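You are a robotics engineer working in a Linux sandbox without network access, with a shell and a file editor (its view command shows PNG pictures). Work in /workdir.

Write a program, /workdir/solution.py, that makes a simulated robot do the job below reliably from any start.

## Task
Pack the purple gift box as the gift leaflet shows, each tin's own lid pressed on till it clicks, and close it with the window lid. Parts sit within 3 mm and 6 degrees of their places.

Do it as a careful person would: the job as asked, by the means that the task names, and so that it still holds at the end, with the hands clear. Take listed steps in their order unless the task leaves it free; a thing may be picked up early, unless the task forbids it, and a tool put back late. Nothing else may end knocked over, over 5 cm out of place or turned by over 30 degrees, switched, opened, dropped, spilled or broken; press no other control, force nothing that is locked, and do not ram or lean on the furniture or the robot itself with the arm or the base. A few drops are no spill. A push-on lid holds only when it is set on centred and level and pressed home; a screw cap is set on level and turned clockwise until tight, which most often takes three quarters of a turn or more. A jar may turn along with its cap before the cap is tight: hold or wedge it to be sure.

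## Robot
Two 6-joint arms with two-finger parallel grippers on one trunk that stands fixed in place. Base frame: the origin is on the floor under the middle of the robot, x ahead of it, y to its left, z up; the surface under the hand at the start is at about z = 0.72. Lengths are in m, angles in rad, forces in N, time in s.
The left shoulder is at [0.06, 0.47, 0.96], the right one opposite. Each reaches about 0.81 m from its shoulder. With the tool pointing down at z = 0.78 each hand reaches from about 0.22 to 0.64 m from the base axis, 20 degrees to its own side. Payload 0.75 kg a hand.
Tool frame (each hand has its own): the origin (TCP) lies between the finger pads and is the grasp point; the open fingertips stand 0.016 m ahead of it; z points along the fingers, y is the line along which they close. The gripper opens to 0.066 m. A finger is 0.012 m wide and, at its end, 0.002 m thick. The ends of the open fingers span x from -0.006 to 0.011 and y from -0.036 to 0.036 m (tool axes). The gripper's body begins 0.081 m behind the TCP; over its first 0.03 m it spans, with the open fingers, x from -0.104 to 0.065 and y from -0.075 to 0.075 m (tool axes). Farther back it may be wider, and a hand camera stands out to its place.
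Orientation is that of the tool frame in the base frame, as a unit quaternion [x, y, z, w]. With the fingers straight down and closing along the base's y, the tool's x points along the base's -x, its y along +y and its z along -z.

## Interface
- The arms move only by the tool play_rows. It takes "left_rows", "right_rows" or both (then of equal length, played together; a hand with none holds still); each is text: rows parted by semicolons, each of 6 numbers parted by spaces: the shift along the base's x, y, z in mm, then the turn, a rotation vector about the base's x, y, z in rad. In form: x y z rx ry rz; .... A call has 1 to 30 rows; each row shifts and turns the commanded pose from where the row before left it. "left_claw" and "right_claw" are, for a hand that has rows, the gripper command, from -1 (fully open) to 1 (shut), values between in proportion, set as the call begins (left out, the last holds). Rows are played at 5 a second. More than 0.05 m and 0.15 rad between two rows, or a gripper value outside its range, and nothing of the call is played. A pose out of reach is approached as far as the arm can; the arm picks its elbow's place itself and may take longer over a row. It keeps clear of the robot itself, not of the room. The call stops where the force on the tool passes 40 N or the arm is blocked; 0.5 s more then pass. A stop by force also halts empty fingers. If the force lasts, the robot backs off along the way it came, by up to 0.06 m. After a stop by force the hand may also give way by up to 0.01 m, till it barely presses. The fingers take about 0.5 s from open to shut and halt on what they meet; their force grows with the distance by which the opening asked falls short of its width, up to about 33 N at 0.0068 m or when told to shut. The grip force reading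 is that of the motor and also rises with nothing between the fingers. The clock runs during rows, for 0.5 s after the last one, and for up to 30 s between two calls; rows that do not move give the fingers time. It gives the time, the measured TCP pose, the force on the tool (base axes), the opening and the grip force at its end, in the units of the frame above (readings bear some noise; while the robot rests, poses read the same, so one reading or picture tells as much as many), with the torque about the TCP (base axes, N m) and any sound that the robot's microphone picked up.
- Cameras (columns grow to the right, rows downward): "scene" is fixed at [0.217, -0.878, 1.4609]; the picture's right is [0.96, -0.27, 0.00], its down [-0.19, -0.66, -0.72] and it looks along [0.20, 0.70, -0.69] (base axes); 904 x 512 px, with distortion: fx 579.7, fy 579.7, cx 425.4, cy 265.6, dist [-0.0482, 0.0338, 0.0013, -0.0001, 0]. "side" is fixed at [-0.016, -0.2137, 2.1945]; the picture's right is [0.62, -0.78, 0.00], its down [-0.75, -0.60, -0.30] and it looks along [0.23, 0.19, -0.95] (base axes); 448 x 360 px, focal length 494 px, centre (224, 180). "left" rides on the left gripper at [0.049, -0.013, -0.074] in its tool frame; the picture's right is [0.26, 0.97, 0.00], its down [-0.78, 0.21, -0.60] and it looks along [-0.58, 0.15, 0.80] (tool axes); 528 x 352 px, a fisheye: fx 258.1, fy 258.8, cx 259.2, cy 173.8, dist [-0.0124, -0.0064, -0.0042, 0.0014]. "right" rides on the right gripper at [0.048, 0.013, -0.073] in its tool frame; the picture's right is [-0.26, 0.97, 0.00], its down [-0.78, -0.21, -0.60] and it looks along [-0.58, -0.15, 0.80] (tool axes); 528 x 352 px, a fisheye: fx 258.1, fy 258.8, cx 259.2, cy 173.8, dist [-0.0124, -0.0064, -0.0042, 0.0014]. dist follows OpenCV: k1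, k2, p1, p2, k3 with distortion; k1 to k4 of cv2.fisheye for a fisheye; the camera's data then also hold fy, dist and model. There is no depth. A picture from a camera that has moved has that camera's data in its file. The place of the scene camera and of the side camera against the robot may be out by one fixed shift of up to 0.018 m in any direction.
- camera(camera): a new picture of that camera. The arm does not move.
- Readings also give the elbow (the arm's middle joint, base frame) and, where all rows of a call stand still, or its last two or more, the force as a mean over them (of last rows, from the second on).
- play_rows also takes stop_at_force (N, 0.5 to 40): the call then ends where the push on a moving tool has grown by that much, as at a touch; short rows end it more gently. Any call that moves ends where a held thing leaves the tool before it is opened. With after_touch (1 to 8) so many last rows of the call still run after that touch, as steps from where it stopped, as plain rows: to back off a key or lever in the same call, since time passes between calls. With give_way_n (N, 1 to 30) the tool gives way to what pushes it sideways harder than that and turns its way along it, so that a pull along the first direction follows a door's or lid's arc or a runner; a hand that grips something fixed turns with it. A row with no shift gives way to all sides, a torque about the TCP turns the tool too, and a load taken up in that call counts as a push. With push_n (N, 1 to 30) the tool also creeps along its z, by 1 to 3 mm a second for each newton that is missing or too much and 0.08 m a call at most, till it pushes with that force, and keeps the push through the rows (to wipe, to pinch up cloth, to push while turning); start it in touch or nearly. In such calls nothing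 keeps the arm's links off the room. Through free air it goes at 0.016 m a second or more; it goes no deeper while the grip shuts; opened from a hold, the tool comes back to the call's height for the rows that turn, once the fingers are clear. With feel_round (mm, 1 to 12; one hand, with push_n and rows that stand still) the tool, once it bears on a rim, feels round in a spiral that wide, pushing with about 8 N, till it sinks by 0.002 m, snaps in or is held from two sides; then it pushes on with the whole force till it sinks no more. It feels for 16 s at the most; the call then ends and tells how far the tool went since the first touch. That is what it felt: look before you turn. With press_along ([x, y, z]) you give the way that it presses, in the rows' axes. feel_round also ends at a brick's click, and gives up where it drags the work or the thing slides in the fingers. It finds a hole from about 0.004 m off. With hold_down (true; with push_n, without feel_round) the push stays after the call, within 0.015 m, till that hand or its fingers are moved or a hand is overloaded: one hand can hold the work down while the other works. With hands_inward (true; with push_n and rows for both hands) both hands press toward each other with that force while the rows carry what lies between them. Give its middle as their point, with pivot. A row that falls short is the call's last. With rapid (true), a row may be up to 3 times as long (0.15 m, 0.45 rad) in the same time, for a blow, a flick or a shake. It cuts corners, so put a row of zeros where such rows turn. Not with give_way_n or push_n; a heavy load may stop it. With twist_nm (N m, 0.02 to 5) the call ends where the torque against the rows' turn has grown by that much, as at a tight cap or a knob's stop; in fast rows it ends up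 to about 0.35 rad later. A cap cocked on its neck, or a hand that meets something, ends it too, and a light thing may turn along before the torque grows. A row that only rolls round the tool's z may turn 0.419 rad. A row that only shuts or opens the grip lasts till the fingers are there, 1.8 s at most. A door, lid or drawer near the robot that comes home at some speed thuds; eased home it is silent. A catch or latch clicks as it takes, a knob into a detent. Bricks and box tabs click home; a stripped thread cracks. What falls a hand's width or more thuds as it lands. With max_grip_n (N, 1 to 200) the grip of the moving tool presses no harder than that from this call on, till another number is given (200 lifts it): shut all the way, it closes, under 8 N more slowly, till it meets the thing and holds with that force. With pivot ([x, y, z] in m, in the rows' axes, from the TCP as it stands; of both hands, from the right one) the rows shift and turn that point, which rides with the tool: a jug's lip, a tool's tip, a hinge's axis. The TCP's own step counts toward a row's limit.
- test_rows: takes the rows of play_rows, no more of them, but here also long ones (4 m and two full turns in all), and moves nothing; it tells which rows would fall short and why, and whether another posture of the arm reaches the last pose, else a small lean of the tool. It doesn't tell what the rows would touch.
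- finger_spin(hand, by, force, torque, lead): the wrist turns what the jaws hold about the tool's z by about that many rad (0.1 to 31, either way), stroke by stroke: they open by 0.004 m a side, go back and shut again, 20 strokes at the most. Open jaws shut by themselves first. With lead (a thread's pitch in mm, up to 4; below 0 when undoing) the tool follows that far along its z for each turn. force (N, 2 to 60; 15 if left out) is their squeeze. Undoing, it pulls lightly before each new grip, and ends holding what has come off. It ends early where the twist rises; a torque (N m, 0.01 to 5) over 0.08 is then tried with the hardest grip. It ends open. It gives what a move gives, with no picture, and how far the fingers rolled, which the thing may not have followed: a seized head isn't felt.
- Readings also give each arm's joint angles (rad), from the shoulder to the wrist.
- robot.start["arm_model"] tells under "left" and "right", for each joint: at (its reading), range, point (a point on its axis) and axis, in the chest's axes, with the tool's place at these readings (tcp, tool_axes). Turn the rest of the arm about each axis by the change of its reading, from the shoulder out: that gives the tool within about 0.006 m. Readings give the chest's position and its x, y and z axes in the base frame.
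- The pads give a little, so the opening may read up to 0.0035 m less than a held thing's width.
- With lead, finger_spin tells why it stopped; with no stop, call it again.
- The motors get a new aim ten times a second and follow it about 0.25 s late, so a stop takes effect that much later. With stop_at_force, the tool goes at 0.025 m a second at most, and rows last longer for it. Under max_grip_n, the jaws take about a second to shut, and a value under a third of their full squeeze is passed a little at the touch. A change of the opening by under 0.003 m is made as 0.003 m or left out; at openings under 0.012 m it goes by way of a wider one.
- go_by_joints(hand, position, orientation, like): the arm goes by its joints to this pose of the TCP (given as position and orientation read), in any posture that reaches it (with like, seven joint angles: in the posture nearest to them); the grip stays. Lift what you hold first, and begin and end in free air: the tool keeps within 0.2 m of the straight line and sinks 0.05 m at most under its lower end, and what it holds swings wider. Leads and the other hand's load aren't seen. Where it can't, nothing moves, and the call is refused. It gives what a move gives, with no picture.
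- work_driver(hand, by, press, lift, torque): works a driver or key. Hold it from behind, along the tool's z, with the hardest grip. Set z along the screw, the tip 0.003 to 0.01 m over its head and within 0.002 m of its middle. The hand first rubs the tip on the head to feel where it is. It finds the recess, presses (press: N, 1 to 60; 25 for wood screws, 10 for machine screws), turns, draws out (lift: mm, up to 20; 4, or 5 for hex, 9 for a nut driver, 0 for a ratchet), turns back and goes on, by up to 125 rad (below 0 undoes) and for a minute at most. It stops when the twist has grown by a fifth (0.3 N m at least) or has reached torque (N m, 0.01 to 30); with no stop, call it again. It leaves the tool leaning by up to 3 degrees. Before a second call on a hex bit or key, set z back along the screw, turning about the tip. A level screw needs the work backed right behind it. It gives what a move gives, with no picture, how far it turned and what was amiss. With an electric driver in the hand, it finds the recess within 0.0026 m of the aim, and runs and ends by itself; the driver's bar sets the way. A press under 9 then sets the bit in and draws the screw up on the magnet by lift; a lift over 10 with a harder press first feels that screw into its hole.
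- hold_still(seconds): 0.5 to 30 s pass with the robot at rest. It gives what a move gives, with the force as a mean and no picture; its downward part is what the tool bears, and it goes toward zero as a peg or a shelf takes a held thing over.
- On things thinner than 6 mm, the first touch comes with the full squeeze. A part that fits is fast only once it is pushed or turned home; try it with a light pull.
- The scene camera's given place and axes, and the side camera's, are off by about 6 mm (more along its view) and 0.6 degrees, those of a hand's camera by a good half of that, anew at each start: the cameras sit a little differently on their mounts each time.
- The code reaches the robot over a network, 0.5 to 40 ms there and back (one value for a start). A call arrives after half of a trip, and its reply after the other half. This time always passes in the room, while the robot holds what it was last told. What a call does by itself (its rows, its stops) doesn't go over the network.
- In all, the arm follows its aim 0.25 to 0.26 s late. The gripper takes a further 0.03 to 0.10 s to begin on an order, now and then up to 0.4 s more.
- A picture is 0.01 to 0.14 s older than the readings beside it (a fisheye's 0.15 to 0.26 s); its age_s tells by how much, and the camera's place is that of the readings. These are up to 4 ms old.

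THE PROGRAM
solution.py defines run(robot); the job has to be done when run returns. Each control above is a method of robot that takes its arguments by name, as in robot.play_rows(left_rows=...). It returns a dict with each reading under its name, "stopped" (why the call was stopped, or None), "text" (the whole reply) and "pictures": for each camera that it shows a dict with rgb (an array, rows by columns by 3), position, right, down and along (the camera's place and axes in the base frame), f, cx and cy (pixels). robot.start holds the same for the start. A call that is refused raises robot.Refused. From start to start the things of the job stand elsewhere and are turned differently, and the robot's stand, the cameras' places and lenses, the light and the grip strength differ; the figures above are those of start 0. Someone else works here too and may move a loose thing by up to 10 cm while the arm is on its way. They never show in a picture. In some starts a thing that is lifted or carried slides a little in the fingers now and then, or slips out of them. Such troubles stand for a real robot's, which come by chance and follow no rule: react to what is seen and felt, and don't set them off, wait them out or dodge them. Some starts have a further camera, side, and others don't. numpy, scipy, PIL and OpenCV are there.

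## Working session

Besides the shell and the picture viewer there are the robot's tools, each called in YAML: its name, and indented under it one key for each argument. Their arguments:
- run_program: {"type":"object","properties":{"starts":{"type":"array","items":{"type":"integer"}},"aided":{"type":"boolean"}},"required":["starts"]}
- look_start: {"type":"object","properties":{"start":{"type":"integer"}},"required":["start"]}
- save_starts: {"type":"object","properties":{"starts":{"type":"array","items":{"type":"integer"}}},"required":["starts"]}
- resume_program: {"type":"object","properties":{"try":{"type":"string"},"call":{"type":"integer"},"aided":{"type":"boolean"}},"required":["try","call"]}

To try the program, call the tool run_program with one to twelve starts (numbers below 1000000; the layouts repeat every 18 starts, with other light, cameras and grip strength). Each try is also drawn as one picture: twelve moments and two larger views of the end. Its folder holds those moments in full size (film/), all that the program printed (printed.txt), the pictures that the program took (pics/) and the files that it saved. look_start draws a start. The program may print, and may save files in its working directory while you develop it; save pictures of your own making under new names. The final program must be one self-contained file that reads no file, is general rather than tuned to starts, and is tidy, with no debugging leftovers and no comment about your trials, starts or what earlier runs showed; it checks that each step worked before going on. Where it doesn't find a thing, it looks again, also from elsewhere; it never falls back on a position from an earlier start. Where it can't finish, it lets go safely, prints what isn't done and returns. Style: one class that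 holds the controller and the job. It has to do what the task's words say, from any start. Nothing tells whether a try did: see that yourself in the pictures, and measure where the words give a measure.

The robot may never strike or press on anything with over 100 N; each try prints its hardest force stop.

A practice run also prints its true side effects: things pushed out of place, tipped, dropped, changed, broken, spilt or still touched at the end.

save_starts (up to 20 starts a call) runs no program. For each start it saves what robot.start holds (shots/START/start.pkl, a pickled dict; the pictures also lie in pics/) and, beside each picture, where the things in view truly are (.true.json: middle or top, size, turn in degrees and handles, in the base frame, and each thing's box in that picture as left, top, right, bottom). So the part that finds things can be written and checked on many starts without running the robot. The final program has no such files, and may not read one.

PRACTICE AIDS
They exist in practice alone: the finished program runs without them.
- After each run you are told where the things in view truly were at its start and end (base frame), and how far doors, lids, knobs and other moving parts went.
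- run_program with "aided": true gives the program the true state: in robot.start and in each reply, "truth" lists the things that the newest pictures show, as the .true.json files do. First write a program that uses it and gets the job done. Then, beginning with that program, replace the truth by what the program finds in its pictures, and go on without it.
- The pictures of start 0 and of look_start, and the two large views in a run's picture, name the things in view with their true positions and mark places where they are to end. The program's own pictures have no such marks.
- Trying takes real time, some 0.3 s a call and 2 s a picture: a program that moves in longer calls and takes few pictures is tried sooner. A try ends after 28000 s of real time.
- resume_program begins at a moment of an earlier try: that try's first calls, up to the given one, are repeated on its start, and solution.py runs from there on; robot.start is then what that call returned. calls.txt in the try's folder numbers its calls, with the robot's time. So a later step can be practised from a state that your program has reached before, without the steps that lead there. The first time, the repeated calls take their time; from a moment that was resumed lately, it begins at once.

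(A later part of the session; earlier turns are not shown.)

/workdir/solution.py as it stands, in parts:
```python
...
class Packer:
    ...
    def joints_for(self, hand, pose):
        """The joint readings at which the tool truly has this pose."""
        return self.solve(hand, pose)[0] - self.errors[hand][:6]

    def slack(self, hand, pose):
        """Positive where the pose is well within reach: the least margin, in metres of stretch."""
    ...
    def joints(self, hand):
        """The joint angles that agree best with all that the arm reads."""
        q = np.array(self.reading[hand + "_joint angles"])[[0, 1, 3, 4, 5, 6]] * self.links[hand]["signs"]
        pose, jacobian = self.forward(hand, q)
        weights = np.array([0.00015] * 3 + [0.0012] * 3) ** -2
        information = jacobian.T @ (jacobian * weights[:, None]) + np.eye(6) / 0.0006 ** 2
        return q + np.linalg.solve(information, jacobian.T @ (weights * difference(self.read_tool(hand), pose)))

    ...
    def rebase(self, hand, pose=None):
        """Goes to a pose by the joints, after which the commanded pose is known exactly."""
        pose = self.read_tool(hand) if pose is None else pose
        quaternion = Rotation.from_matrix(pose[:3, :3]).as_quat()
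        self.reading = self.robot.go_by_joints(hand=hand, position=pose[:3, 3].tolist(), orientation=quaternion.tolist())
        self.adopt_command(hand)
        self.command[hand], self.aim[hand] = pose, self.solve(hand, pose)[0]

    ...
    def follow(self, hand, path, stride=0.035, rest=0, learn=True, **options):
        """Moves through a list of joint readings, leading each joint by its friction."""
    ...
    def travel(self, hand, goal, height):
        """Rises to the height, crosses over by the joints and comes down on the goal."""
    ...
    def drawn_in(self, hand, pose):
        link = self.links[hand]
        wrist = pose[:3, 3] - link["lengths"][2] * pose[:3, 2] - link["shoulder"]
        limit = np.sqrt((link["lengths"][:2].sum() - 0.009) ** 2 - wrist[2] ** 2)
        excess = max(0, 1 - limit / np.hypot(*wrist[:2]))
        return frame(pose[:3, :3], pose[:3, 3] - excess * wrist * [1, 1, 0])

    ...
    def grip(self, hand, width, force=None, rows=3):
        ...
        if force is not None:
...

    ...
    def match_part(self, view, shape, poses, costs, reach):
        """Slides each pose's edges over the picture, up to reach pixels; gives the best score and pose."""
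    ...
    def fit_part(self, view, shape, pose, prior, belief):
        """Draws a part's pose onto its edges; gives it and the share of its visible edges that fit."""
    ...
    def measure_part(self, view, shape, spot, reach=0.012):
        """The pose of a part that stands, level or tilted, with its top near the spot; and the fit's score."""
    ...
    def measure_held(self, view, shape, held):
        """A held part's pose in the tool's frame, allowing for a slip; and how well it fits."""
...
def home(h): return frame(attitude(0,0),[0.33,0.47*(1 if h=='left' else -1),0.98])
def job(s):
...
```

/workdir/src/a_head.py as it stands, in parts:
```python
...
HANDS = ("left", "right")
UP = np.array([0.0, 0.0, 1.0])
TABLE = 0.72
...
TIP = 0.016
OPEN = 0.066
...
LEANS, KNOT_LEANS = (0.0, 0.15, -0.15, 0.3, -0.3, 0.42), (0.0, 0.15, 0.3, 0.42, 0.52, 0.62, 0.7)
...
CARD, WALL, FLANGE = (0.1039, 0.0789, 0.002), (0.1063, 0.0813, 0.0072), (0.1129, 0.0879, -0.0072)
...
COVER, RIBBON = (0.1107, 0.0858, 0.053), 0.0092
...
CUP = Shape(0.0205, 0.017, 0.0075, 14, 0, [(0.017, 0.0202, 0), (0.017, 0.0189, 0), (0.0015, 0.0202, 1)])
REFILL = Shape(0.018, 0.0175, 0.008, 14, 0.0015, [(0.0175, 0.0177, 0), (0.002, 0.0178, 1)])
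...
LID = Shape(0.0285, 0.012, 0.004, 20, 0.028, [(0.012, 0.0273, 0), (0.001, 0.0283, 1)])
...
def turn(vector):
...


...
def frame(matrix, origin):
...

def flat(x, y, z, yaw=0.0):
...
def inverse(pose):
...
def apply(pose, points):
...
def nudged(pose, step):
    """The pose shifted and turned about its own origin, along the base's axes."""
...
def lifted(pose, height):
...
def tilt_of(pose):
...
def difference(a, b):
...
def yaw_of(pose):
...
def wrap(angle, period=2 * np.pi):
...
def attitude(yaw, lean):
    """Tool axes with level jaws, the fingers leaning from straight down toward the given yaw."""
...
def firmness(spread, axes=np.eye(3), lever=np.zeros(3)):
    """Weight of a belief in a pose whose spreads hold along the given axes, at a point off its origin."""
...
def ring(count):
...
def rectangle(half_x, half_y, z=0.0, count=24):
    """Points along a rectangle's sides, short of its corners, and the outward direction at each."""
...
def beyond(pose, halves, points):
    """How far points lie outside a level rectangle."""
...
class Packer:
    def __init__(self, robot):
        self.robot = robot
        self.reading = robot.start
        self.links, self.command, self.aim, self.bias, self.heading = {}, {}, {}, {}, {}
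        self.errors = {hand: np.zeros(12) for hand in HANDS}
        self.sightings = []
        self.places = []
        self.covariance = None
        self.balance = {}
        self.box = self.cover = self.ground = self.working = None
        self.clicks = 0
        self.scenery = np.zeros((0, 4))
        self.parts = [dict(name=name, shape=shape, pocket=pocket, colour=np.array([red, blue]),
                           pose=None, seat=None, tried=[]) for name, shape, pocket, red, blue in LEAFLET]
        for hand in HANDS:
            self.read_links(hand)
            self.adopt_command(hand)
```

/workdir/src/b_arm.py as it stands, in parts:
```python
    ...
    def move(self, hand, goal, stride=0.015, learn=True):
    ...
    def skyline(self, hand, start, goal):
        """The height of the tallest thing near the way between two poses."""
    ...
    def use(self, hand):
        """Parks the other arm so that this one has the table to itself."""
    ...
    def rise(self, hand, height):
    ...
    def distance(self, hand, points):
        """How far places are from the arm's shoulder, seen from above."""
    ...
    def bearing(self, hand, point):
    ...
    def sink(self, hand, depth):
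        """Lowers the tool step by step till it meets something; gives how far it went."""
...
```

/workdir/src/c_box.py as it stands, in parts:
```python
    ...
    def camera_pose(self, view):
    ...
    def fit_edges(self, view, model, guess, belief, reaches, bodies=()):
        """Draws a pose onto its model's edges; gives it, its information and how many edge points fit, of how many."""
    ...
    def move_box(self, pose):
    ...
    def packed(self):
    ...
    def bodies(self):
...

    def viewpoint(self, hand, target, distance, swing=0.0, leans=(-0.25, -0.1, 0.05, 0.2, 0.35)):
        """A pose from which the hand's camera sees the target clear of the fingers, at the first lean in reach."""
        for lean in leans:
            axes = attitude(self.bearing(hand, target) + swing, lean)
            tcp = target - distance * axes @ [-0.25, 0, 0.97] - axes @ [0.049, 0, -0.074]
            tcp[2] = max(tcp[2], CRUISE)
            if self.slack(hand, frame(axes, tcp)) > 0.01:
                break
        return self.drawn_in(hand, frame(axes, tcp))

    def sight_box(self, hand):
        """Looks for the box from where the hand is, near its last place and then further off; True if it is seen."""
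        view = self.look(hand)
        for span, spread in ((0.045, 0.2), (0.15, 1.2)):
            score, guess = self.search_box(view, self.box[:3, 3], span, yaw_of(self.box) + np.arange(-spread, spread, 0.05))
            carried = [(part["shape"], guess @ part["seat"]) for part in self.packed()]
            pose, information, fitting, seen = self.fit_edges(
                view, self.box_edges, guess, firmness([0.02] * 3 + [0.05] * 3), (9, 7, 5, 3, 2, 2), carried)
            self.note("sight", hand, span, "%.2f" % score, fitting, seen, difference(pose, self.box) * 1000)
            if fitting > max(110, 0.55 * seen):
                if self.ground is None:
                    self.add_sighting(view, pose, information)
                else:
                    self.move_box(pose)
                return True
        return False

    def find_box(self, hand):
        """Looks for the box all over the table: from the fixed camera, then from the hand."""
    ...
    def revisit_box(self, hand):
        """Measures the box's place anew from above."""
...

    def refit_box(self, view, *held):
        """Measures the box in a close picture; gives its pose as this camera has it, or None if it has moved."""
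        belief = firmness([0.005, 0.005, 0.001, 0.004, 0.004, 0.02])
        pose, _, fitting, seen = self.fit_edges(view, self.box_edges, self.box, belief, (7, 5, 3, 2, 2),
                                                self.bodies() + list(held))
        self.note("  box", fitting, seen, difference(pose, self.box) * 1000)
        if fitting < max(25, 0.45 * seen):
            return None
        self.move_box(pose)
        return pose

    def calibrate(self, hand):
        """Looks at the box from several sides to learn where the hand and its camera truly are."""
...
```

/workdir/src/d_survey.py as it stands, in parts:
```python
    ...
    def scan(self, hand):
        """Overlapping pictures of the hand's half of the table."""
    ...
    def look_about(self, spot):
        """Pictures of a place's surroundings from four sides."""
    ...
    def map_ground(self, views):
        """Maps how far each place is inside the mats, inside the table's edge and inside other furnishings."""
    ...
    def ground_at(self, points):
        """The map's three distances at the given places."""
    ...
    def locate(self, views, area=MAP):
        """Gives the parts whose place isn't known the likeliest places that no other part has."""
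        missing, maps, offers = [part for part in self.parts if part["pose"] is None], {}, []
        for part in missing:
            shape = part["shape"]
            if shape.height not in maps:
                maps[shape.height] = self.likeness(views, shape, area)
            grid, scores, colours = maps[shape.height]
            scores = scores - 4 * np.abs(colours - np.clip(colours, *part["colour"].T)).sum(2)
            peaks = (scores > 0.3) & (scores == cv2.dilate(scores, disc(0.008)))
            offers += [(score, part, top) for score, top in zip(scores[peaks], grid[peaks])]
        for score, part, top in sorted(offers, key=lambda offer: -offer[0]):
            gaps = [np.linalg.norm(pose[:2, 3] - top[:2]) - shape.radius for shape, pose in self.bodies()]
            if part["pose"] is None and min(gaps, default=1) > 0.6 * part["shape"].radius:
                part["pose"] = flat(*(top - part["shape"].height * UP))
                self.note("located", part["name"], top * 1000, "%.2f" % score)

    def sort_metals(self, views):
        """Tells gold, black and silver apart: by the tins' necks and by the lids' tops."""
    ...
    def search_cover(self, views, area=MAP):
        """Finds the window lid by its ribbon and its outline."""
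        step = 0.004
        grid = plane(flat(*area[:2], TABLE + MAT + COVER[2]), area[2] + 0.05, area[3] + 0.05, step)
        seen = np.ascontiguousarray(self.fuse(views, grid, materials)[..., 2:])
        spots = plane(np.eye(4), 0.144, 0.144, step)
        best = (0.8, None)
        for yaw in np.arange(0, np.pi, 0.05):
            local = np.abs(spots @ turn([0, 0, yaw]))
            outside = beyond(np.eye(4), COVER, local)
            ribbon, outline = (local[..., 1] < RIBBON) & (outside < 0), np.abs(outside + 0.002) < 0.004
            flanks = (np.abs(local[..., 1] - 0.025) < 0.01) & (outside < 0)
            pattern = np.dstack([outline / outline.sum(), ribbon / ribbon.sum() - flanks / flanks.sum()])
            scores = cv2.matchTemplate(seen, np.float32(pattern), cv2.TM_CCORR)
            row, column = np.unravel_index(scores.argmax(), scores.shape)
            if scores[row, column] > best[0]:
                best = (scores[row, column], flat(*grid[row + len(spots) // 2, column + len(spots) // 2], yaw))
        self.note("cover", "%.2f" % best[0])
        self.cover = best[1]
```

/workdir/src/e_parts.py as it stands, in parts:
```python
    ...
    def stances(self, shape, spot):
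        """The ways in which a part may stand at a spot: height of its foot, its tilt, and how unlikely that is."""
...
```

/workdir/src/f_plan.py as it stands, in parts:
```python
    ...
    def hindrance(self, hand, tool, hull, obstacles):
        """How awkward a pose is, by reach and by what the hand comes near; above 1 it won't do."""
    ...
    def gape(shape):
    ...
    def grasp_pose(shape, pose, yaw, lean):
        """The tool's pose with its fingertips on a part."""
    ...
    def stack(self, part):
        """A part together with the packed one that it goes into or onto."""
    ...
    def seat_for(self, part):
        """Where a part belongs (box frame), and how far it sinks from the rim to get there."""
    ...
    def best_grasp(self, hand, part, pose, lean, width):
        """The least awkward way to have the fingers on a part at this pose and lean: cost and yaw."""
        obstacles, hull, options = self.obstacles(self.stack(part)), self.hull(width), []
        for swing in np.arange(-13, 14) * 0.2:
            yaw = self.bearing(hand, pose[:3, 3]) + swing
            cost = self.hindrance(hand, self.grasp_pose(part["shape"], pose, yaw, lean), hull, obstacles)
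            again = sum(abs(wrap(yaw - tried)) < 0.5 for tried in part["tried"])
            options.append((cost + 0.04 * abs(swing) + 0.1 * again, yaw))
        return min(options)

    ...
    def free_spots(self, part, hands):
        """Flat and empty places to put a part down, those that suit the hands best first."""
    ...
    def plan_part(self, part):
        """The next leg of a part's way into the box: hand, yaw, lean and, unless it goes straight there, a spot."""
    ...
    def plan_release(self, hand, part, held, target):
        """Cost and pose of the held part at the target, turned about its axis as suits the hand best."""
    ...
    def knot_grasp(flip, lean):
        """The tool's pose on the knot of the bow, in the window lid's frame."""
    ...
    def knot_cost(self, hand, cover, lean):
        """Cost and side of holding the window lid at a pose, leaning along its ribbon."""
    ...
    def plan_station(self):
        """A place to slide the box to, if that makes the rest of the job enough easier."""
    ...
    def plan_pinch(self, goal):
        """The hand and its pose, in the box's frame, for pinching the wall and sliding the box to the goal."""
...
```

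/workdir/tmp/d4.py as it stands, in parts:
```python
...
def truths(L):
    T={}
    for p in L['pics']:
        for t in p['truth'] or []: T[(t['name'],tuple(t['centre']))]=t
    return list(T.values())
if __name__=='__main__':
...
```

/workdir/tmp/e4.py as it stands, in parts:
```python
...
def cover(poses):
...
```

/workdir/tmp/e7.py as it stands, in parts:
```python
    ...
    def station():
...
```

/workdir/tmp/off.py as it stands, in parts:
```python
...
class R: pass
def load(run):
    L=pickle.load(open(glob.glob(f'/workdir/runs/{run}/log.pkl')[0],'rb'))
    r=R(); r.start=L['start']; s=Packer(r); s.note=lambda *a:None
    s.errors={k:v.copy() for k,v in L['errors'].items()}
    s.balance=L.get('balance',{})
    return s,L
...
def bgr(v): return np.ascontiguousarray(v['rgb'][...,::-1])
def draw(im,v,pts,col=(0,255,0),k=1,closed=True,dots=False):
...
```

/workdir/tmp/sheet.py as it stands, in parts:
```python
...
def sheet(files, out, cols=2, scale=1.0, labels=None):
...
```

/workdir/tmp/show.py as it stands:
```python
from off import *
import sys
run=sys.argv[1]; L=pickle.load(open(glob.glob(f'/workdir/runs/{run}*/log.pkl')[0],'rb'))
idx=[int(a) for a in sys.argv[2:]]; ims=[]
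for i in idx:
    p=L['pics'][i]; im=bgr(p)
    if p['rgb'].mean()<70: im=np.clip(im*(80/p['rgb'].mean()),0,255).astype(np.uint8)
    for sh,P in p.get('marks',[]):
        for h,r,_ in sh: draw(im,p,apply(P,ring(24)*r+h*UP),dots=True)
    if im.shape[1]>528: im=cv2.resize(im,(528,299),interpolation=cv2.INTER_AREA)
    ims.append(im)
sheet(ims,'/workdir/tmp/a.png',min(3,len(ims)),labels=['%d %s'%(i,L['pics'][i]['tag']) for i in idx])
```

```bash
cd /workdir && cat > tmp/ed.py <<'EOF'
def sub(p,a,b):
    p='/workdir/src/'+p; t=open(p).read(); assert t.count(a)==1,(p,a,t.count(a)); open(p,'w').write(t.replace(a,b))
def cut(p,a,b,new):
    p='/workdir/src/'+p; t=open(p).read(); i=t.index(a); j=t.index(b,i) if b else len(t); open(p,'w').write(t[:i]+new+t[j:])
EOF
cat > src/g_handle.py <<'EOF'
    # ---------------------------------------------------------------- handling the parts

    def lose(self, part, spot):
        """Forgets a part's pose, so that it is looked for about the spot."""
        part.update(pose=None, seat=None, last=np.array(spot[:3]))

    def take(self, hand, part, yaw, lean):
        """Looks at a part from close by, grips it and lifts it."""
        shape = part["shape"]
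        above = shape.height - shape.tips
        self.use(hand)
        self.grip(hand, self.gape(shape), rows=1)
        for _ in range(3):
            grasp = self.grasp_pose(shape, part["pose"], yaw, lean)
            self.travel(hand, lifted(grasp, above + 0.02))
            pose, score = self.measure_part(self.look(hand), shape, part["pose"][:3, 3], 0.02)
            self.note("seen", difference(pose, part["pose"]) * 1000, "foot %.1f tilt %.2f score %.2f" % (
                (pose[2, 3] - TABLE) * 1000, tilt_of(pose), score))
            self.mark(shape, pose)
            if score < 0.28:
                self.lose(part, part["pose"][:3, 3])
                raise RuntimeError("the %s isn't where it was" % part["name"])
            change, part["pose"] = difference(pose, part["pose"]), pose
            if np.linalg.norm(change[:2]) < 0.006 and np.linalg.norm(change[3:]) < 0.12:
                break
            yaw = self.best_grasp(hand, part, pose, lean, self.gape(shape))[1]
        grasp = self.grasp_pose(shape, pose, yaw, lean)
        part["tried"].append(yaw)
        self.travel(hand, lifted(grasp, above + 0.02)) if abs(difference(grasp, self.tool(hand))[5]) > 0.15 else None
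        self.move(hand, lifted(grasp, above + 0.004), 0.01)
        self.move(hand, grasp, 0.005, learn=False)
        self.note("at grasp", difference(self.tool(hand), grasp) * 1000, self.reading[hand + "_force"])
        width = self.grip(hand, 0, shape.grip, 6)
        self.note("width %.1f" % (width * 1000))
        if not -0.008 < width - 2 * shape.radius < 0.003:
            self.lose(part, pose[:3, 3])
            raise RuntimeError("the fingers missed the %s" % part["name"])
        held = inverse(self.tool(hand)) @ pose
        held = frame(turn(np.cross(held[:3, 2], held[:3, 2] * [1, 0, 1])) @ held[:3, :3], held[:3, 3] * [1, 0, 1])
        self.load = dict(part=part, held=held)
        self.check_load(hand, 0.3)
        self.move(hand, lifted(self.tool(hand), 0.02))

    def check_load(self, hand, slip=1.0):
        """Measures how the part sits in the fingers; gives the picture."""
        shape, view = self.load["part"]["shape"], self.look(hand)
        if view["opening"] < 2 * shape.radius - 0.008:
            raise RuntimeError("the %s has slipped out" % self.load["part"]["name"])
        held, score = self.measure_held(view, shape, self.load["held"], slip)
        self.note("  held", difference(held, self.load["held"]) * 1000, "%.2f" % score)
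        self.mark(shape, view["tool"] @ held)
        self.load["held"] = held
        return view

    def bring(self, hand, target, height):
        """Carries the held part to a height over a target; gives the part's pose at the target."""
        part, held = self.load["part"], self.load["held"]
        cost, pose = self.plan_release(hand, part, held, target)
        self.note("release %.2f" % cost)
        if cost > 2.5:
            raise RuntimeError("the %s can't be brought to its place in this grasp" % part["name"])
        tool = pose @ inverse(held)
        self.travel(hand, lifted(tool, height), tool[2, 3] - pose[2, 3] + 0.005)
        return pose

    def let_go(self, hand, pose):
        part, self.load = self.load["part"], None
        part["pose"] = pose
        self.grip(hand, 2 * part["shape"].radius + 0.005, rows=4)
        self.move(hand, self.drawn_in(hand, lifted(self.tool(hand), part["shape"].height - part["shape"].tips + 0.03)))

    def set_down(self, hand, spot):
        """Puts the held part on a free spot."""
        pose = self.bring(hand, spot, 0.018)
        self.check_load(hand)
        self.move(hand, lifted(pose @ inverse(self.load["held"]), 0.004), 0.005)
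        self.sink(hand, 0.015)
        self.let_go(hand, spot)

    def hover(self, hand, seat, height):
        """Holds the part over its seat and measures both it and the box; gives the tool's pose for seating it."""
        for _ in range(4):
            pose = self.bring(hand, self.box @ seat, height)
            view = self.check_load(hand)
            box = self.refit_box(view)
            if box is None:
                self.revisit_box(hand)
                continue
            goal = frame(pose[:3, :3], (box @ seat)[:3, 3]) @ inverse(self.load["held"])
            change = difference(lifted(goal, height), view["tool"])
            if np.linalg.norm(change[:2]) < 0.008 and np.linalg.norm(change[3:]) < 0.1:
                return goal
        raise RuntimeError("the %s can't be held steady over its place" % self.load["part"]["name"])

    def insert(self, hand):
        """Lowers the held part into its seat, lets go and makes sure that it sits."""
        part = self.load["part"]
        shape = part["shape"]
        seat, rim = self.seat_for(part)
        goal = self.hover(hand, seat, rim + 0.022)
        self.move(hand, lifted(goal, rim + 0.01), 0.004)
        self.note("  +10", difference(self.tool(hand), lifted(goal, rim + 0.01)) * 1000)
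        self.move(hand, lifted(goal, rim - 0.001), 0.003, learn=False)
        self.note("  -1", difference(self.tool(hand), lifted(goal, rim - 0.001)) * 1000, self.reading[hand + "_force"])
        self.sink(hand, 0.014)
        self.note("  depth %.1f" % ((goal[2, 3] + rim - self.tool(hand)[2, 3]) * 1000))
        self.check_load(hand)
        self.let_go(hand, self.box @ seat)
        view = self.look(hand)
        part["seat"] = seat
        box = self.refit_box(view)
        offset = self.seat_error(view, part, self.box if box is None else box)
        if np.linalg.norm(offset) > 0.0025:
            part["pose"], part["seat"] = self.box @ seat @ flat(*offset / 2, 0.003), None
            raise RuntimeError("the %s doesn't sit in its place" % part["name"])
        part["seat"] = seat @ flat(*np.clip(offset / 2, -0.0005, 0.0005), 0)
        self.move_box(self.box)

    def seat_error(self, view, part, box):
        """How far the top of a packed part shows from where it should, in the box's frame."""
        shape, proper = part["shape"], box @ part["seat"]
        if shape is LID and not part.get("pressed"):
            proper = lifted(proper, 0.004)
        score, pose = self.match_part(view, shape, [proper], [0], 16)
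        pose = self.fit_part(view, shape, pose, pose, firmness([0.01, 0.01, 0.0002, 0.002, 0.002, 0.001]))[0]
        offset = apply(inverse(proper), apply(pose, shape.height * UP))[:2]
        self.mark(shape, pose)
        self.note("SEAT", part["name"], offset * 1000, "%.2f" % score, self.really(part))
        return offset if score > 0.22 else np.array([0.01, 0.0])

    def press(self, part):
        """Presses a lid home with the shut fingers, till it clicks."""
        top = apply(part["pose"], LID.height * UP)
        obstacles, hull, options = self.obstacles(self.stack(part)), self.hull(0), []
        for hand in HANDS:
            for lean in LEANS:
                axes = attitude(self.bearing(hand, top), lean)
                tool = frame(axes, top - TIP * axes[:, 2] + 0.006 * np.sin(abs(lean)) * UP)
                cost = self.hindrance(hand, tool, hull, obstacles) + abs(lean) + 0.3 * (hand != self.working)
                options.append((cost, len(options), hand, tool))
        cost, _, hand, tool = min(options)
        if cost > 2.5:
            raise RuntimeError("the %s is out of reach" % part["name"])
        self.use(hand)
        self.grip(hand, 0, rows=1)
        self.travel(hand, lifted(tool, 0.025))
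        if self.refit_box(self.look(hand)) is None:
            raise RuntimeError("the box isn't where it was")
        tool = nudged(tool, np.r_[apply(part["pose"], LID.height * UP) - top, 0, 0, 0])
        self.move(hand, lifted(tool, 0.008), 0.005)
        lead = self.aim[hand] - self.joints(hand)
        aim, clicks, force = self.tool(hand), self.clicks, np.zeros(3)
        while self.clicks == clicks and np.linalg.norm(force) < 35 and aim[2, 3] > tool[2, 3] - 0.05:
            drift = difference(self.tool(hand), tool)[:2]
            aim = nudged(aim, np.r_[-0.4 * drift, -np.clip((37 - force[2]) / 5000, 0.001, 0.003), 0, 0, 0])
            self.play(hand, [self.joints_for(hand, aim) + lead])
            force = np.array(self.reading[hand + "_force"])
            self.note("   press %.1f" % ((tool[2, 3] - aim[2, 3]) * 1000), difference(self.tool(hand), tool)[:3] * 1000, force)
        self.move(hand, lifted(tool, 0.04), 0.01)
        part["pressed"] = self.clicks > clicks
        if not part["pressed"]:
            part["seat"] = None
            raise RuntimeError("the %s didn't click" % part["name"])

    def station_box(self):
        """Slides the box by its wall to where the arms can do the next steps well."""
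        for _ in range(2):
            goal = self.plan_station()
            if goal is None:
                return
            hand, pinch = self.plan_pinch(goal)
            self.use(hand)
            self.grip(hand, 0.016, rows=1)
            self.travel(hand, lifted(self.box @ pinch, 0.04))
            box = self.refit_box(self.look(hand))
            if box is None:
                raise RuntimeError("the box isn't where it was")
            self.move(hand, lifted(box @ pinch, 0.012), 0.01)
            self.move(hand, box @ pinch, 0.004, learn=False)
            self.note("pinch at", difference(self.tool(hand), box @ pinch) * 1000, self.reading[hand + "_force"])
            self.grip(hand, 0, 25, 6)
            self.note("pinched", self.reading[hand + "_opening"])
            pinch, step = inverse(self.box) @ self.tool(hand), difference(goal, self.box)
            way = [lifted(nudged(self.box, step * share) @ pinch, 0.0015) for share in np.linspace(0.1, 1, 10)]
            self.follow(hand, [self.joints_for(hand, pose) for pose in way], 0.01, 1, learn=False)
            self.move_box(self.tool(hand) @ inverse(pinch))
            self.grip(hand, 0.016, rows=4)
            self.rise(hand, TABLE + 0.09)
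            self.grip(hand, OPEN, rows=1)
            self.revisit_box(hand)
            self.note("dragged", difference(self.box, goal) * 1000)
EOF
cat > src/h_cover.py <<'EOF'
    # ---------------------------------------------------------------- the window lid

    def fit_cover(self, view, guess, spread, reaches):
        """The window lid's pose in a picture, or None if it isn't near the guess."""
        pose, _, fitting, seen = self.fit_edges(view, self.cover_edges, guess, firmness(spread, guess[:3, :3]), reaches)
        self.note("  cover", fitting, seen, difference(pose, guess) * 1000)
        self.mark(None, pose)
        return pose if fitting >= max(20, 0.45 * seen) else None

    def sight_cover(self, hand):
        """Measures the window lid from above, after looking about for it if it has moved."""
        for _ in range(3):
            self.use(hand)
            self.travel(hand, self.viewpoint(hand, self.cover[:3, 3], 0.22, leans=(-0.1, 0.05, 0.2, 0.35)))
            pose = self.fit_cover(self.look(hand), self.cover, [0.02, 0.02, 0.004, 0.04, 0.04, 0.1], (14, 10, 7, 5, 3, 2, 2))
            if pose is not None:
                self.cover = pose
                return
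            self.search_cover(self.look_about(self.cover[:3, 3]))
        raise RuntimeError("the window lid is not to be seen")

    def plan_cover(self, hand, cover):
        """Cost, lean and sides of the best hold on the knot that takes the window lid from a pose onto the box."""
        closed, options = self.box @ flat(0, 0, FLANGE[2] + COVER[2]), []
        for lean in KNOT_LEANS:
            (taking, here), (leaving, there) = self.knot_cost(hand, cover, lean), self.knot_cost(hand, closed, lean)
            options.append((taking + leaving + lean, lean, here, there))
        return min(options)

    def pull_cover(self, hand):
        """Hooks the shut fingers behind the bow and draws the window lid within reach."""
        away = self.cover[:3, 1] * [1, 1, 0]
        away *= np.sign(away @ (self.cover[:3, 3] - self.links[hand]["shoulder"]))
        options = []
        for length in np.arange(0.03, 0.14, 0.01):
            goal = nudged(self.cover, np.r_[-length * away, 0, 0, 0])
            outline = apply(goal, rectangle(*COVER[:2])[0])
            if beyond(self.box, FLANGE, outline).min() > 0.01 and self.ground_at(outline)[:, 1].min() > 0:
                options.append((self.plan_cover(hand, goal)[0] + 2 * length, length))
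        cost, length = min(options, default=(9, 0))
        for lean in np.arange(0.2, 0.95, 0.05):
            axes = attitude(np.arctan2(away[1], away[0]), lean)
            hook = frame(axes, self.cover[:3, 3] + (0.019 + 0.012 * lean) * away + 0.011 * UP - TIP * axes[:, 2])
            if min(self.slack(hand, hook), self.slack(hand, lifted(hook, 0.04))) > 0.003:
                break
        self.note("pull", cost, length, lean, self.slack(hand, hook))
        if cost > 3 or self.slack(hand, hook) < 0:
            raise RuntimeError("the window lid is out of reach")
        self.grip(hand, 0, rows=1)
        self.travel(hand, lifted(hook, 0.035))
        self.move(hand, lifted(hook, 0.02), 0.008)
        self.move(hand, hook, 0.005)
        self.look(hand)
        self.move(hand, nudged(hook, np.r_[-(length + 0.005) * away, 0, 0, 0]), 0.008, learn=False)
        self.look(hand)
        self.move(hand, nudged(self.tool(hand), np.r_[0.015 * away + 0.04 * UP, 0, 0, 0]))
        self.cover = nudged(self.cover, np.r_[-length * away, 0, 0, 0])
        self.grip(hand, OPEN, rows=1)

    def check_cover(self, hand):
        """Measures how the window lid sits in the fingers; gives the picture."""
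        view = self.look(hand)
        if view["opening"] < RIBBON:
            raise RuntimeError("the window lid has slipped out")
        pose = self.fit_cover(view, view["tool"] @ self.load["held"], [0.003, 0.002, 0.002, 0.02, 0.04, 0.03], (8, 6, 4, 3, 2, 2))
        if pose is not None:
            self.load["held"] = inverse(view["tool"]) @ pose
        return view

    def take_cover(self, hand, grasp):
        self.grip(hand, 0.04, rows=1)
        self.travel(hand, lifted(self.cover @ grasp, 0.04))
        pose = self.fit_cover(self.look(hand), self.cover, [0.003, 0.003, 0.002, 0.01, 0.01, 0.02], (7, 5, 3, 2, 2))
        self.cover = self.cover if pose is None else pose
        self.move(hand, lifted(self.cover @ grasp, 0.02), 0.01)
        self.move(hand, self.cover @ grasp, 0.004, learn=False)
        width = self.grip(hand, 0, 30, 6)
        self.note("knot", width, difference(self.tool(hand), self.cover @ grasp) * 1000)
        if abs(width - 2 * RIBBON) > 0.006:
            raise RuntimeError("the fingers missed the bow")
        self.load = dict(part=None, held=inverse(self.tool(hand)) @ self.cover)
        self.check_cover(hand)
        self.move(hand, self.drawn_in(hand, lifted(self.tool(hand), 0.06)), 0.01)
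        self.check_cover(hand)

    def release_cover(self, hand):
        self.cover, self.load = self.tool(hand) @ self.load["held"], None
        self.grip(hand, 0.04, rows=4)
        self.move(hand, self.drawn_in(hand, lifted(self.tool(hand), 0.05)))

    def lower_cover(self, hand, seat):
        """Brings the held window lid over the box, clear of the leaflet, and lets it down over the walls."""
        tool = self.tool(hand)
        inward = min(0, self.box[0, 3] + 0.02 - (tool @ self.load["held"])[0, 3])
        if inward < -0.01 and self.slack(hand, nudged(tool, np.r_[inward, np.zeros(5)])) > 0:
            self.move(hand, nudged(tool, np.r_[inward, np.zeros(5)]), 0.02)
        box = self.box
        for attempt in range(4):
            for height in (0.055, 0.028) if attempt == 0 else (0.028,):
                goal = lifted(box @ seat @ inverse(self.load["held"]), height)
                self.travel(hand, goal, -0.02) if height > 0.05 else self.move(hand, goal, 0.006)
                box = self.refit_box(self.check_cover(hand))
                box = self.box if box is None else box
            goal = box @ seat @ inverse(self.load["held"])
            self.move(hand, lifted(goal, 0.021), 0.003)
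            self.move(hand, lifted(goal, 0.012), 0.003, learn=False)
            self.note("  at 12", difference(self.tool(hand), lifted(goal, 0.012)) * 1000)
            self.sink(hand, 0.02)
            self.check_cover(hand)
            error = difference(self.tool(hand) @ self.load["held"], box @ seat)
            self.note("  down", error * 1000)
            if error[2] < 0.005 and np.linalg.norm(error[3:5]) < 0.06:
                return

    def is_closed(self):
        """Whether the window lid, as last measured, sits level on the box's flange."""
        error = difference(self.cover, self.box @ flat(0, 0, FLANGE[2] + COVER[2]))
        turned = wrap(yaw_of(self.cover) - yaw_of(self.box), np.pi)
        self.note("closed?", error[:3] * 1000, tilt_of(self.cover), turned)
        return np.linalg.norm(error[:2]) < 0.006 and error[2] < 0.004 and tilt_of(self.cover) < 0.035 and abs(turned) < 0.06

    def close(self):
        """Puts the window lid on the box."""
        for _ in range(5):
            hand = min(HANDS, key=lambda hand: self.distance(hand, self.cover[:3, 3]))
            self.use(hand)
            self.grip(hand, OPEN, rows=1)
            self.revisit_box(hand)
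            self.sight_cover(hand)
            if self.is_closed():
                return
            if beyond(self.box, FLANGE, self.cover[:3, 3]) > 0.05:
                self.station_box()
            cost, lean, here, there = self.plan_cover(hand, self.cover)
            self.note("cover plan", cost, lean, here, there)
            self.use(hand)
            if cost > 2.5:
                self.pull_cover(hand)
                continue
            self.take_cover(hand, self.knot_grasp(here, lean))
            self.lower_cover(hand, flat(0, 0, FLANGE[2] + COVER[2], there - here))
            self.release_cover(hand)
        raise RuntimeError("the window lid doesn't sit on the box")
EOF
cat > src/i_job.py <<'EOF'
    # ---------------------------------------------------------------- the job

    def survey(self):
        """Calibrates both arms on the box, and finds the parts, the window lid and the free ground."""
        views = []
        for hand in HANDS:
            self.rebase(hand, self.home(hand))
            self.look(hand)
        for hand in HANDS[::-1]:
            self.use(hand)
            self.find_box(hand) if self.box is None else self.revisit_box(hand)
            self.calibrate(hand)
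            views += self.scan(hand)
        for view in views:
            view["tool"], view["pose"] = self.camera_pose(view)
        self.search_cover(views)
        if self.cover is None:
            raise RuntimeError("the window lid is not to be seen")
        self.map_ground(views)
        self.locate(views)
        self.find_missing()
        self.sort_metals(views)

    def find_missing(self):
        """Looks for the parts whose place isn't known: about where they were last, then all over the table."""
        for part in self.parts:
            if part["pose"] is None and "last" in part:
                self.locate(self.look_about(part["last"]), (*part["last"][:2], 0.18, 0.18))
        for hand in sorted(HANDS, key=lambda hand: hand != self.working):
            if any(part["pose"] is None for part in self.parts):
                self.use(hand)
                self.locate(self.scan(hand))
        for part in self.parts:
            if part["pose"] is None:
                raise RuntimeError("the %s is not to be seen" % part["name"])

    def pack(self, part):
        """Brings one part to its place, by way of a free spot where one grasp won't do."""
        self.find_missing()
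        alike = [other for other in self.parts if other["name"] == part["name"] and other["seat"] is None]
        if alike:
            nearest = min(alike, key=lambda other: np.linalg.norm((other["pose"] - self.box @ self.seat_for(part)[0])[:2, 3]))
            part["pose"], nearest["pose"] = nearest["pose"], part["pose"]
        for _ in range(4):
            if part["seat"] is None:
                self.review_station(part)
                hand, yaw, lean, spot = self.plan_part(part)
                self.take(hand, part, yaw, lean)
                self.insert(hand) if spot is None else self.set_down(hand, spot)
        if part["seat"] is None:
            raise RuntimeError("the %s can't be brought to the box" % part["name"])
        if part["shape"] is LID:
            self.press(part)

    def review_station(self, part):
        """Thinks about the box's place again when the cups are done with or the box has been moved."""
        stage = part["shape"] in (CUP, REFILL)
        if self.station is None or self.station[0] != stage or np.linalg.norm((self.box - self.station[1])[:2, 3]) > 0.025:
            self.station_box()
            self.station = (stage, self.box)

    def recover(self):
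        """After a mishap: gets the hand clear and empty, and finds the box again."""
        hand = self.working
        part, tool = self.load and self.load["part"], self.tool(hand)
        if self.load and self.reading[hand + "_opening"] < (2 * part["shape"].radius - 0.008 if part else RIBBON):
            if part:
                self.lose(part, tool[:3, 3])
            else:
                self.cover = flat(*tool[:2, 3], self.cover[2, 3], yaw_of(tool @ self.load["held"]))
            self.load = None
        if not self.load:
            self.grip(hand, self.reading[hand + "_opening"] + 0.008)
        self.rise(hand, max(tool[2, 3], self.skyline(hand, tool, tool) + (0.09 if self.load and not part else 0.06)))
        self.rebase(hand)
        if self.load and part:
            spots = self.free_spots(part, [hand]) + [part["pose"]]
            self.set_down(hand, min(spots, key=lambda spot: self.plan_release(hand, part, self.load["held"], spot)[0]))
        elif self.load:
            goal = self.cover @ inverse(self.load["held"])
            self.travel(hand, lifted(goal, 0.05), -0.02)
            self.move(hand, lifted(goal, 0.006), 0.006)
            self.sink(hand, 0.02)
            self.release_cover(hand)
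        self.grip(hand, OPEN, rows=1)
        self.revisit_box(hand)

    def persist(self, step, *arguments):
        """Does a step, recovering and trying again after mishaps."""
        for attempt in range(7):
            try:
                if attempt:
                    self.recover()
                return step(*arguments)
            except (RuntimeError, self.robot.Refused) as mishap:
                self.note("MISHAP", mishap)
                print("Trying again:", mishap)
                last = mishap
        raise RuntimeError(last)

    def work(self):
        try:
            self.survey()
            for part in self.parts:
                self.persist(self.pack, part)
            self.persist(self.close)
            print("The box is packed and closed.")
        except (RuntimeError, self.robot.Refused) as mishap:
            left = [part["name"] for part in self.parts if part["seat"] is None]
            print("Stopped: %s. Not done: %s." % (mishap, ", ".join(left + ["window lid"])))
        if self.working is not None:
            self.use(None)
EOF
cd tmp && python3 - <<'EOF'
from ed import *
sub('a_head.py','self.box = self.cover = self.ground = self.working = None','self.box = self.cover = self.ground = self.station = self.working = self.load = None')
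sub('d_survey.py','''                part["pose"] = flat(*(top - part["shape"].height * UP))
''','''                foot, tilt, _ = min(self.stances(part["shape"], top), key=lambda way: way[2])
                part["pose"] = frame(turn(tilt), [*(top - part["shape"].height * turn(tilt)[:, 2])[:2], foot])
''')
sub('d_survey.py','best = (0.8, None)','best = (0.7, self.cover)')
sub('f_plan.py','''            options.append((cost + 0.04 * abs(swing) + 0.1 * again, yaw))''','''            askew = abs(pose[:2, 2] @ [np.cos(yaw), np.sin(yaw)])
            options.append((cost + 0.04 * abs(swing) + 0.1 * again + askew, yaw))''')
sub('c_box.py','def refit_box(self, view, *held):','def refit_box(self, view):')
sub('c_box.py','''(7, 5, 3, 2, 2),
                                                self.bodies() + list(held))''','''(7, 5, 3, 2, 2),
                                                self.bodies() + self.in_hand(view))''')
sub('c_box.py','''            carried = [(part["shape"], guess @ part["seat"]) for part in self.packed()]
''','''            carried = [(part["shape"], guess @ part["seat"]) for part in self.packed()] + self.in_hand(view)
''')
sub('c_box.py','''    def viewpoint(''','''    def in_hand(self, view):
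        part = self.load and self.load["part"]
        return [(part["shape"], view["tool"] @ self.load["held"])] if part else []

    def viewpoint(''')
EOF
cd .. && cat > src/z_dev.py <<'EOF'

import pickle, time, traceback
np.set_printoptions(precision=1, suppress=True, linewidth=200)
class Dev(Packer):
    def __init__(s, robot):
        s.pics=[]; s.moves=[]; s.tag=''; s.truth=robot.start.get('truth'); s.lines=[]; s.t0=time.time()
        super().__init__(robot)
    def note(s,*a):
        s.lines.append('[%.0f] '%s.reading['clock']+' '.join(str(x) for x in a))
    def mark(s,shape,pose): s.pics[-1].setdefault('marks',[]).append((None if shape is None else shape.edges,pose))
    def really(s,part):
        if not s.truth or part['shape'] is LID: return ''
        key={'red':'cup','refill':'refill'}.get(part['name'].split()[0],part['name'].split()[0]); c=(s.box@part['seat'])[:2,3]
        T=[t for t in s.truth if key in t['name'] and np.linalg.norm(c-t['centre'][:2])<0.035]
        return [(t['foot_top_z'][0],t['tilt']) for t in T]
    def look(s,camera):
        import sys
        rob=s.robot
        class W:
            def camera(_,camera):
                r=rob.camera(camera=camera); s.truth=r.get('truth'); return r
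        s.robot=W()
        try: v=super().look(camera)
        finally: s.robot=rob
        f=sys._getframe(1); tag=f.f_code.co_name+'<'+f.f_back.f_code.co_name
        s.pics.append(dict({k:x for k,x in v.items() if k in('f','fy','cx','cy','dist','model','camera','pose','tool','joints','mount','opening')},jpg=cv2.imencode('.webp',v['rgb'],[cv2.IMWRITE_WEBP_QUALITY,101])[1],tag=tag,truth=s.truth,clock=s.reading['clock'],box=s.box,cover=s.cover,
            load=s.load and (s.load['part'] and s.load['part']['name'],s.load['held']),parts=[(p['pose'],p['seat']) for p in s.parts]))
        s.note('pic',len(s.pics)-1,camera,tag)
        return v
    def play(s,hand,aims,**o):
        q0=s.joints(hand)
        try: super().play(hand,aims,**o)
        finally:
            s.moves.append((hand,q0,aims[-1],s.joints(hand),{k:v for k,v in s.reading.items() if k not in('truth','pictures','text')},o))
            t=s.reading['text']
            if s.reading['stopped'] or not t.startswith('clock') or 'heard' in s.reading: s.note('!!',s.reading['stopped'],[l for l in t.split('\n') if not l.startswith(('left_','right_','chest','clock')) and 'joints allow' not in l])
    def save(s):
        s.note('real %.0f'%(time.time()-s.t0))
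        pickle.dump(dict(pics=s.pics,moves=s.moves,errors=s.errors,balance=s.balance,places=s.places,sightings=s.sightings,cov=s.covariance,links=s.links,ground=s.ground,scenery=s.scenery,start={k:v for k,v in s.robot.start.items() if k!='pictures'}),open('log.pkl','wb'))
        open('log.txt','w').write('\n'.join(s.lines)+'\n')
def run(robot):
    s=Dev(robot)
    try: job(s)
    except Exception: s.note(traceback.format_exc()); raise
    finally: s.save()
EOF
echo 'def job(s): s.work()' > src/xx.py
python3 - <<'EOF'
p='/workdir/tmp/off.py'; t=open(p).read()
t=t.replace("    r=R();","    for p in L['pics']:\n        if 'jpg' in p: p['rgb']=cv2.imdecode(p['jpg'],1)\n    r=R();").replace("s.balance=L.get('balance',{})","s.balance=L.get('balance',{}); s.ground=L.get('ground'); s.scenery=L.get('scenery',s.scenery); s.mark=lambda *a:None")
t+='''
def restore(s,L,i):
    p=L['pics'][i]; s.box,s.cover=p['box'],p['cover']
    for q,(a,b) in zip(s.parts,p['parts']): q['pose'],q['seat']=a,b
    s.load=p['load'] and dict(part=p['load'][0] and [q for q in s.parts if q['name']==p['load'][0] and q['seat'] is None][0],held=p['load'][1])
    return view(s,L,i,False)
'''
open(p,'w').write(t)
open('/workdir/tmp/show.py','w').write('''from off import *
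ims=[]; labels=[]
for a in sys.argv[1:]:
    if '_' in a: L=pickle.load(open(glob.glob(f'/workdir/runs/{a.replace("_","_start")}/log.pkl')[0],'rb')); run=a; continue
    p=L['pics'][int(a)]; p['rgb']=cv2.imdecode(p['jpg'],1); im=bgr(p)
    if p['rgb'].mean()<70: im=np.clip(im*(80/p['rgb'].mean()),0,255).astype(np.uint8)
    for sh,P in p.get('marks',[]):
        if sh is None: draw(im,p,apply(P,np.r_[rectangle(*COVER[:2])[0],rectangle(*COVER[:2],-COVER[2])[0]]),dots=True)
        else:
            for h,r,_ in sh: draw(im,p,apply(P,ring(24)*r+h*UP),dots=True)
    if im.shape[1]>528: im=cv2.resize(im,(528,299),interpolation=cv2.INTER_AREA)
    ims.append(im); labels.append('%s %s %s'%(run,a,p['tag']))
sheet(ims,'/workdir/tmp/a.png',min(3,len(ims)),labels=labels)
''')
EOF
./build.sh xx; python3 -m pyflakes solution.py 2>/dev/null | head
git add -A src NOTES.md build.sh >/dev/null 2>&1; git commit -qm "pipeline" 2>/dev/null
```

```text
(no output)
```

run_program:
  starts: [18,25]
  aided: true

```text
start 18: the program ran to its end; ended at 885 s after 660 calls; force stops 0; side effects: none; picture: runs/018_start18/film.png
truly, at the start (base frame, m): purple gift box middle [0.42, -0.05, 0.73], turned -90.0 degrees; gold gift candle middle [0.443, -0.395, 0.745], turned -90.0 degrees; black gift candle middle [0.319, -0.49, 0.739], turned -24.0 degrees; silver gift candle middle [0.548, -0.405, 0.745], turned 174.0 degrees; red tea light cup middle [0.244, 0.38, 0.734], turned 129.0 degrees; tea light refill middle [0.386, 0.367, 0.74], turned -26.0 degrees; red tea light cup middle [0.272, 0.281, 0.734], turned 0.0 degrees; tea light refill middle [0.359, 0.261, 0.74], turned 125.0 degrees; red tea light cup middle [0.316, 0.335, 0.734], turned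 -179.0 degrees; tea light refill middle [0.369, 0.161, 0.74], turned 92.0 degrees; red tea light cup middle [0.283, 0.139, 0.734], turned -111.0 degrees; tea light refill middle [0.369, 0.098, 0.737], turned 106.0 degrees; pink wax melt middle [0.441, -0.225, 0.735], turned 0.0 degrees; green wax melt middle [0.35, -0.199, 0.735], turned -180.0 degrees; orange wax melt middle [0.611, -0.232, 0.73], turned 97.0 degrees; blue match tube middle [0.271, -0.274, 0.747], turned -26.0 degrees
truly, at the end (base frame, m): purple gift box middle [0.327, -0.038, 0.73], turned -104.0 degrees; gold gift candle middle [0.386, 0.019, 0.744], turned -52.0 degrees; black gift candle middle [0.37, -0.047, 0.744], turned 36.0 degrees; silver gift candle middle [0.354, -0.114, 0.744], turned -149.0 degrees; red tea light cup middle [0.298, -0.109, 0.733], turned -73.0 degrees; tea light refill middle [0.298, -0.109, 0.742], turned -140.0 degrees; red tea light cup middle [0.321, -0.01, 0.733], turned -51.0 degrees; tea light refill middle [0.308, -0.058, 0.748], turned 91.0 degrees; red tea light cup middle [0.309, -0.06, 0.733], turned -146.0 degrees; tea light refill middle [0.321, -0.01, 0.742], turned 77.0 degrees; red tea light cup middle [0.333, 0.039, 0.733], turned -90.0 degrees; tea light refill middle [0.334, 0.04, 0.742], turned 18.0 degrees; pink wax melt middle [0.291, 0.05, 0.734], turned -22.0 degrees; green wax melt middle [0.279, -0.001, 0.734], turned 158.0 degrees; orange wax melt middle [0.266, -0.049, 0.734], turned -121.0 degrees; blue match tube middle [0.254, -0.099, 0.746], turned -28.0 degrees
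Trying again: the gift box is not to be seen
Trying again: the gift box is not to be seen
Trying again: the gift box is not to be seen
Trying again: the gift box is not to be seen
Trying again: the gift box is not to be seen
Trying again: the gift box is not to be seen
Trying again: the gift box is not to be seen
Stopped: the gift box is not to be seen. Not done: window lid.

start 25: the program ran to its end; ended at 1364 s after 1007 calls; force stops 0; side effects: none; picture: runs/018_start25/film.png
truly, at the start (base frame, m): purple gift box middle [0.585, -0.101, 0.73], turned -173.0 degrees; gold gift candle middle [0.569, -0.534, 0.739], turned 110.0 degrees; black gift candle middle [0.516, -0.431, 0.745], turned -91.0 degrees; silver gift candle middle [0.706, -0.468, 0.745], turned -103.0 degrees; red tea light cup middle [0.398, 0.319, 0.734], turned -70.0 degrees; tea light refill middle [0.477, 0.308, 0.74], turned 3.0 degrees; red tea light cup middle [0.412, 0.233, 0.734], turned 3.0 degrees; tea light refill middle [0.48, 0.25, 0.74], turned 32.0 degrees; red tea light cup middle [0.416, 0.162, 0.734], turned 3.0 degrees; tea light refill middle [0.485, 0.166, 0.74], turned 3.0 degrees; red tea light cup middle [0.409, 0.056, 0.733], turned 19.0 degrees; tea light refill middle [0.489, 0.095, 0.74], turned 3.0 degrees; pink wax melt middle [0.605, -0.264, 0.735], turned -1.0 degrees; green wax melt middle [0.549, -0.252, 0.735], turned 180.0 degrees; orange wax melt middle [0.718, -0.247, 0.735], turned -17.0 degrees; blue match tube middle [0.447, -0.374, 0.747], turned -22.0 degrees
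truly, at the end (base frame, m): purple gift box middle [0.498, -0.09, 0.73], turned 167.0 degrees; gold gift candle middle [0.556, -0.149, 0.744], turned 123.0 degrees; black gift candle middle [0.488, -0.132, 0.744], turned -78.0 degrees; silver gift candle middle [0.422, -0.116, 0.744], turned -123.0 degrees; red tea light cup middle [0.426, -0.06, 0.733], turned -127.0 degrees; tea light refill middle [0.426, -0.061, 0.742], turned -63.0 degrees; red tea light cup middle [0.476, -0.072, 0.733], turned -124.0 degrees; tea light refill middle [0.475, -0.072, 0.742], turned -27.0 degrees; red tea light cup middle [0.526, -0.084, 0.733], turned -28.0 degrees; tea light refill middle [0.526, -0.083, 0.742], turned -33.0 degrees; red tea light cup middle [0.575, -0.094, 0.733], turned 25.0 degrees; tea light refill middle [0.575, -0.094, 0.742], turned -46.0 degrees; pink wax melt middle [0.585, -0.052, 0.734], turned 22.0 degrees; green wax melt middle [0.535, -0.04, 0.734], turned -158.0 degrees; orange wax melt middle [0.486, -0.029, 0.734], turned -27.0 degrees; blue match tube middle [0.436, -0.017, 0.746], turned 3.0 degrees
Trying again: the red cup doesn't sit in its place
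Trying again: the black lid didn't click
Trying again: the silver lid didn't click
Trying again: the silver lid didn't click
Trying again: the gift box is not to be seen
Trying again: the gift box is not to be seen
Trying again: the gift box is not to be seen
Trying again: the gift box is not to be seen
Trying again: the gift box is not to be seen
Trying again: the gift box is not to be seen
Trying again: the gift box is not to be seen
Stopped: the gift box is not to be seen. Not done: window lid.
```

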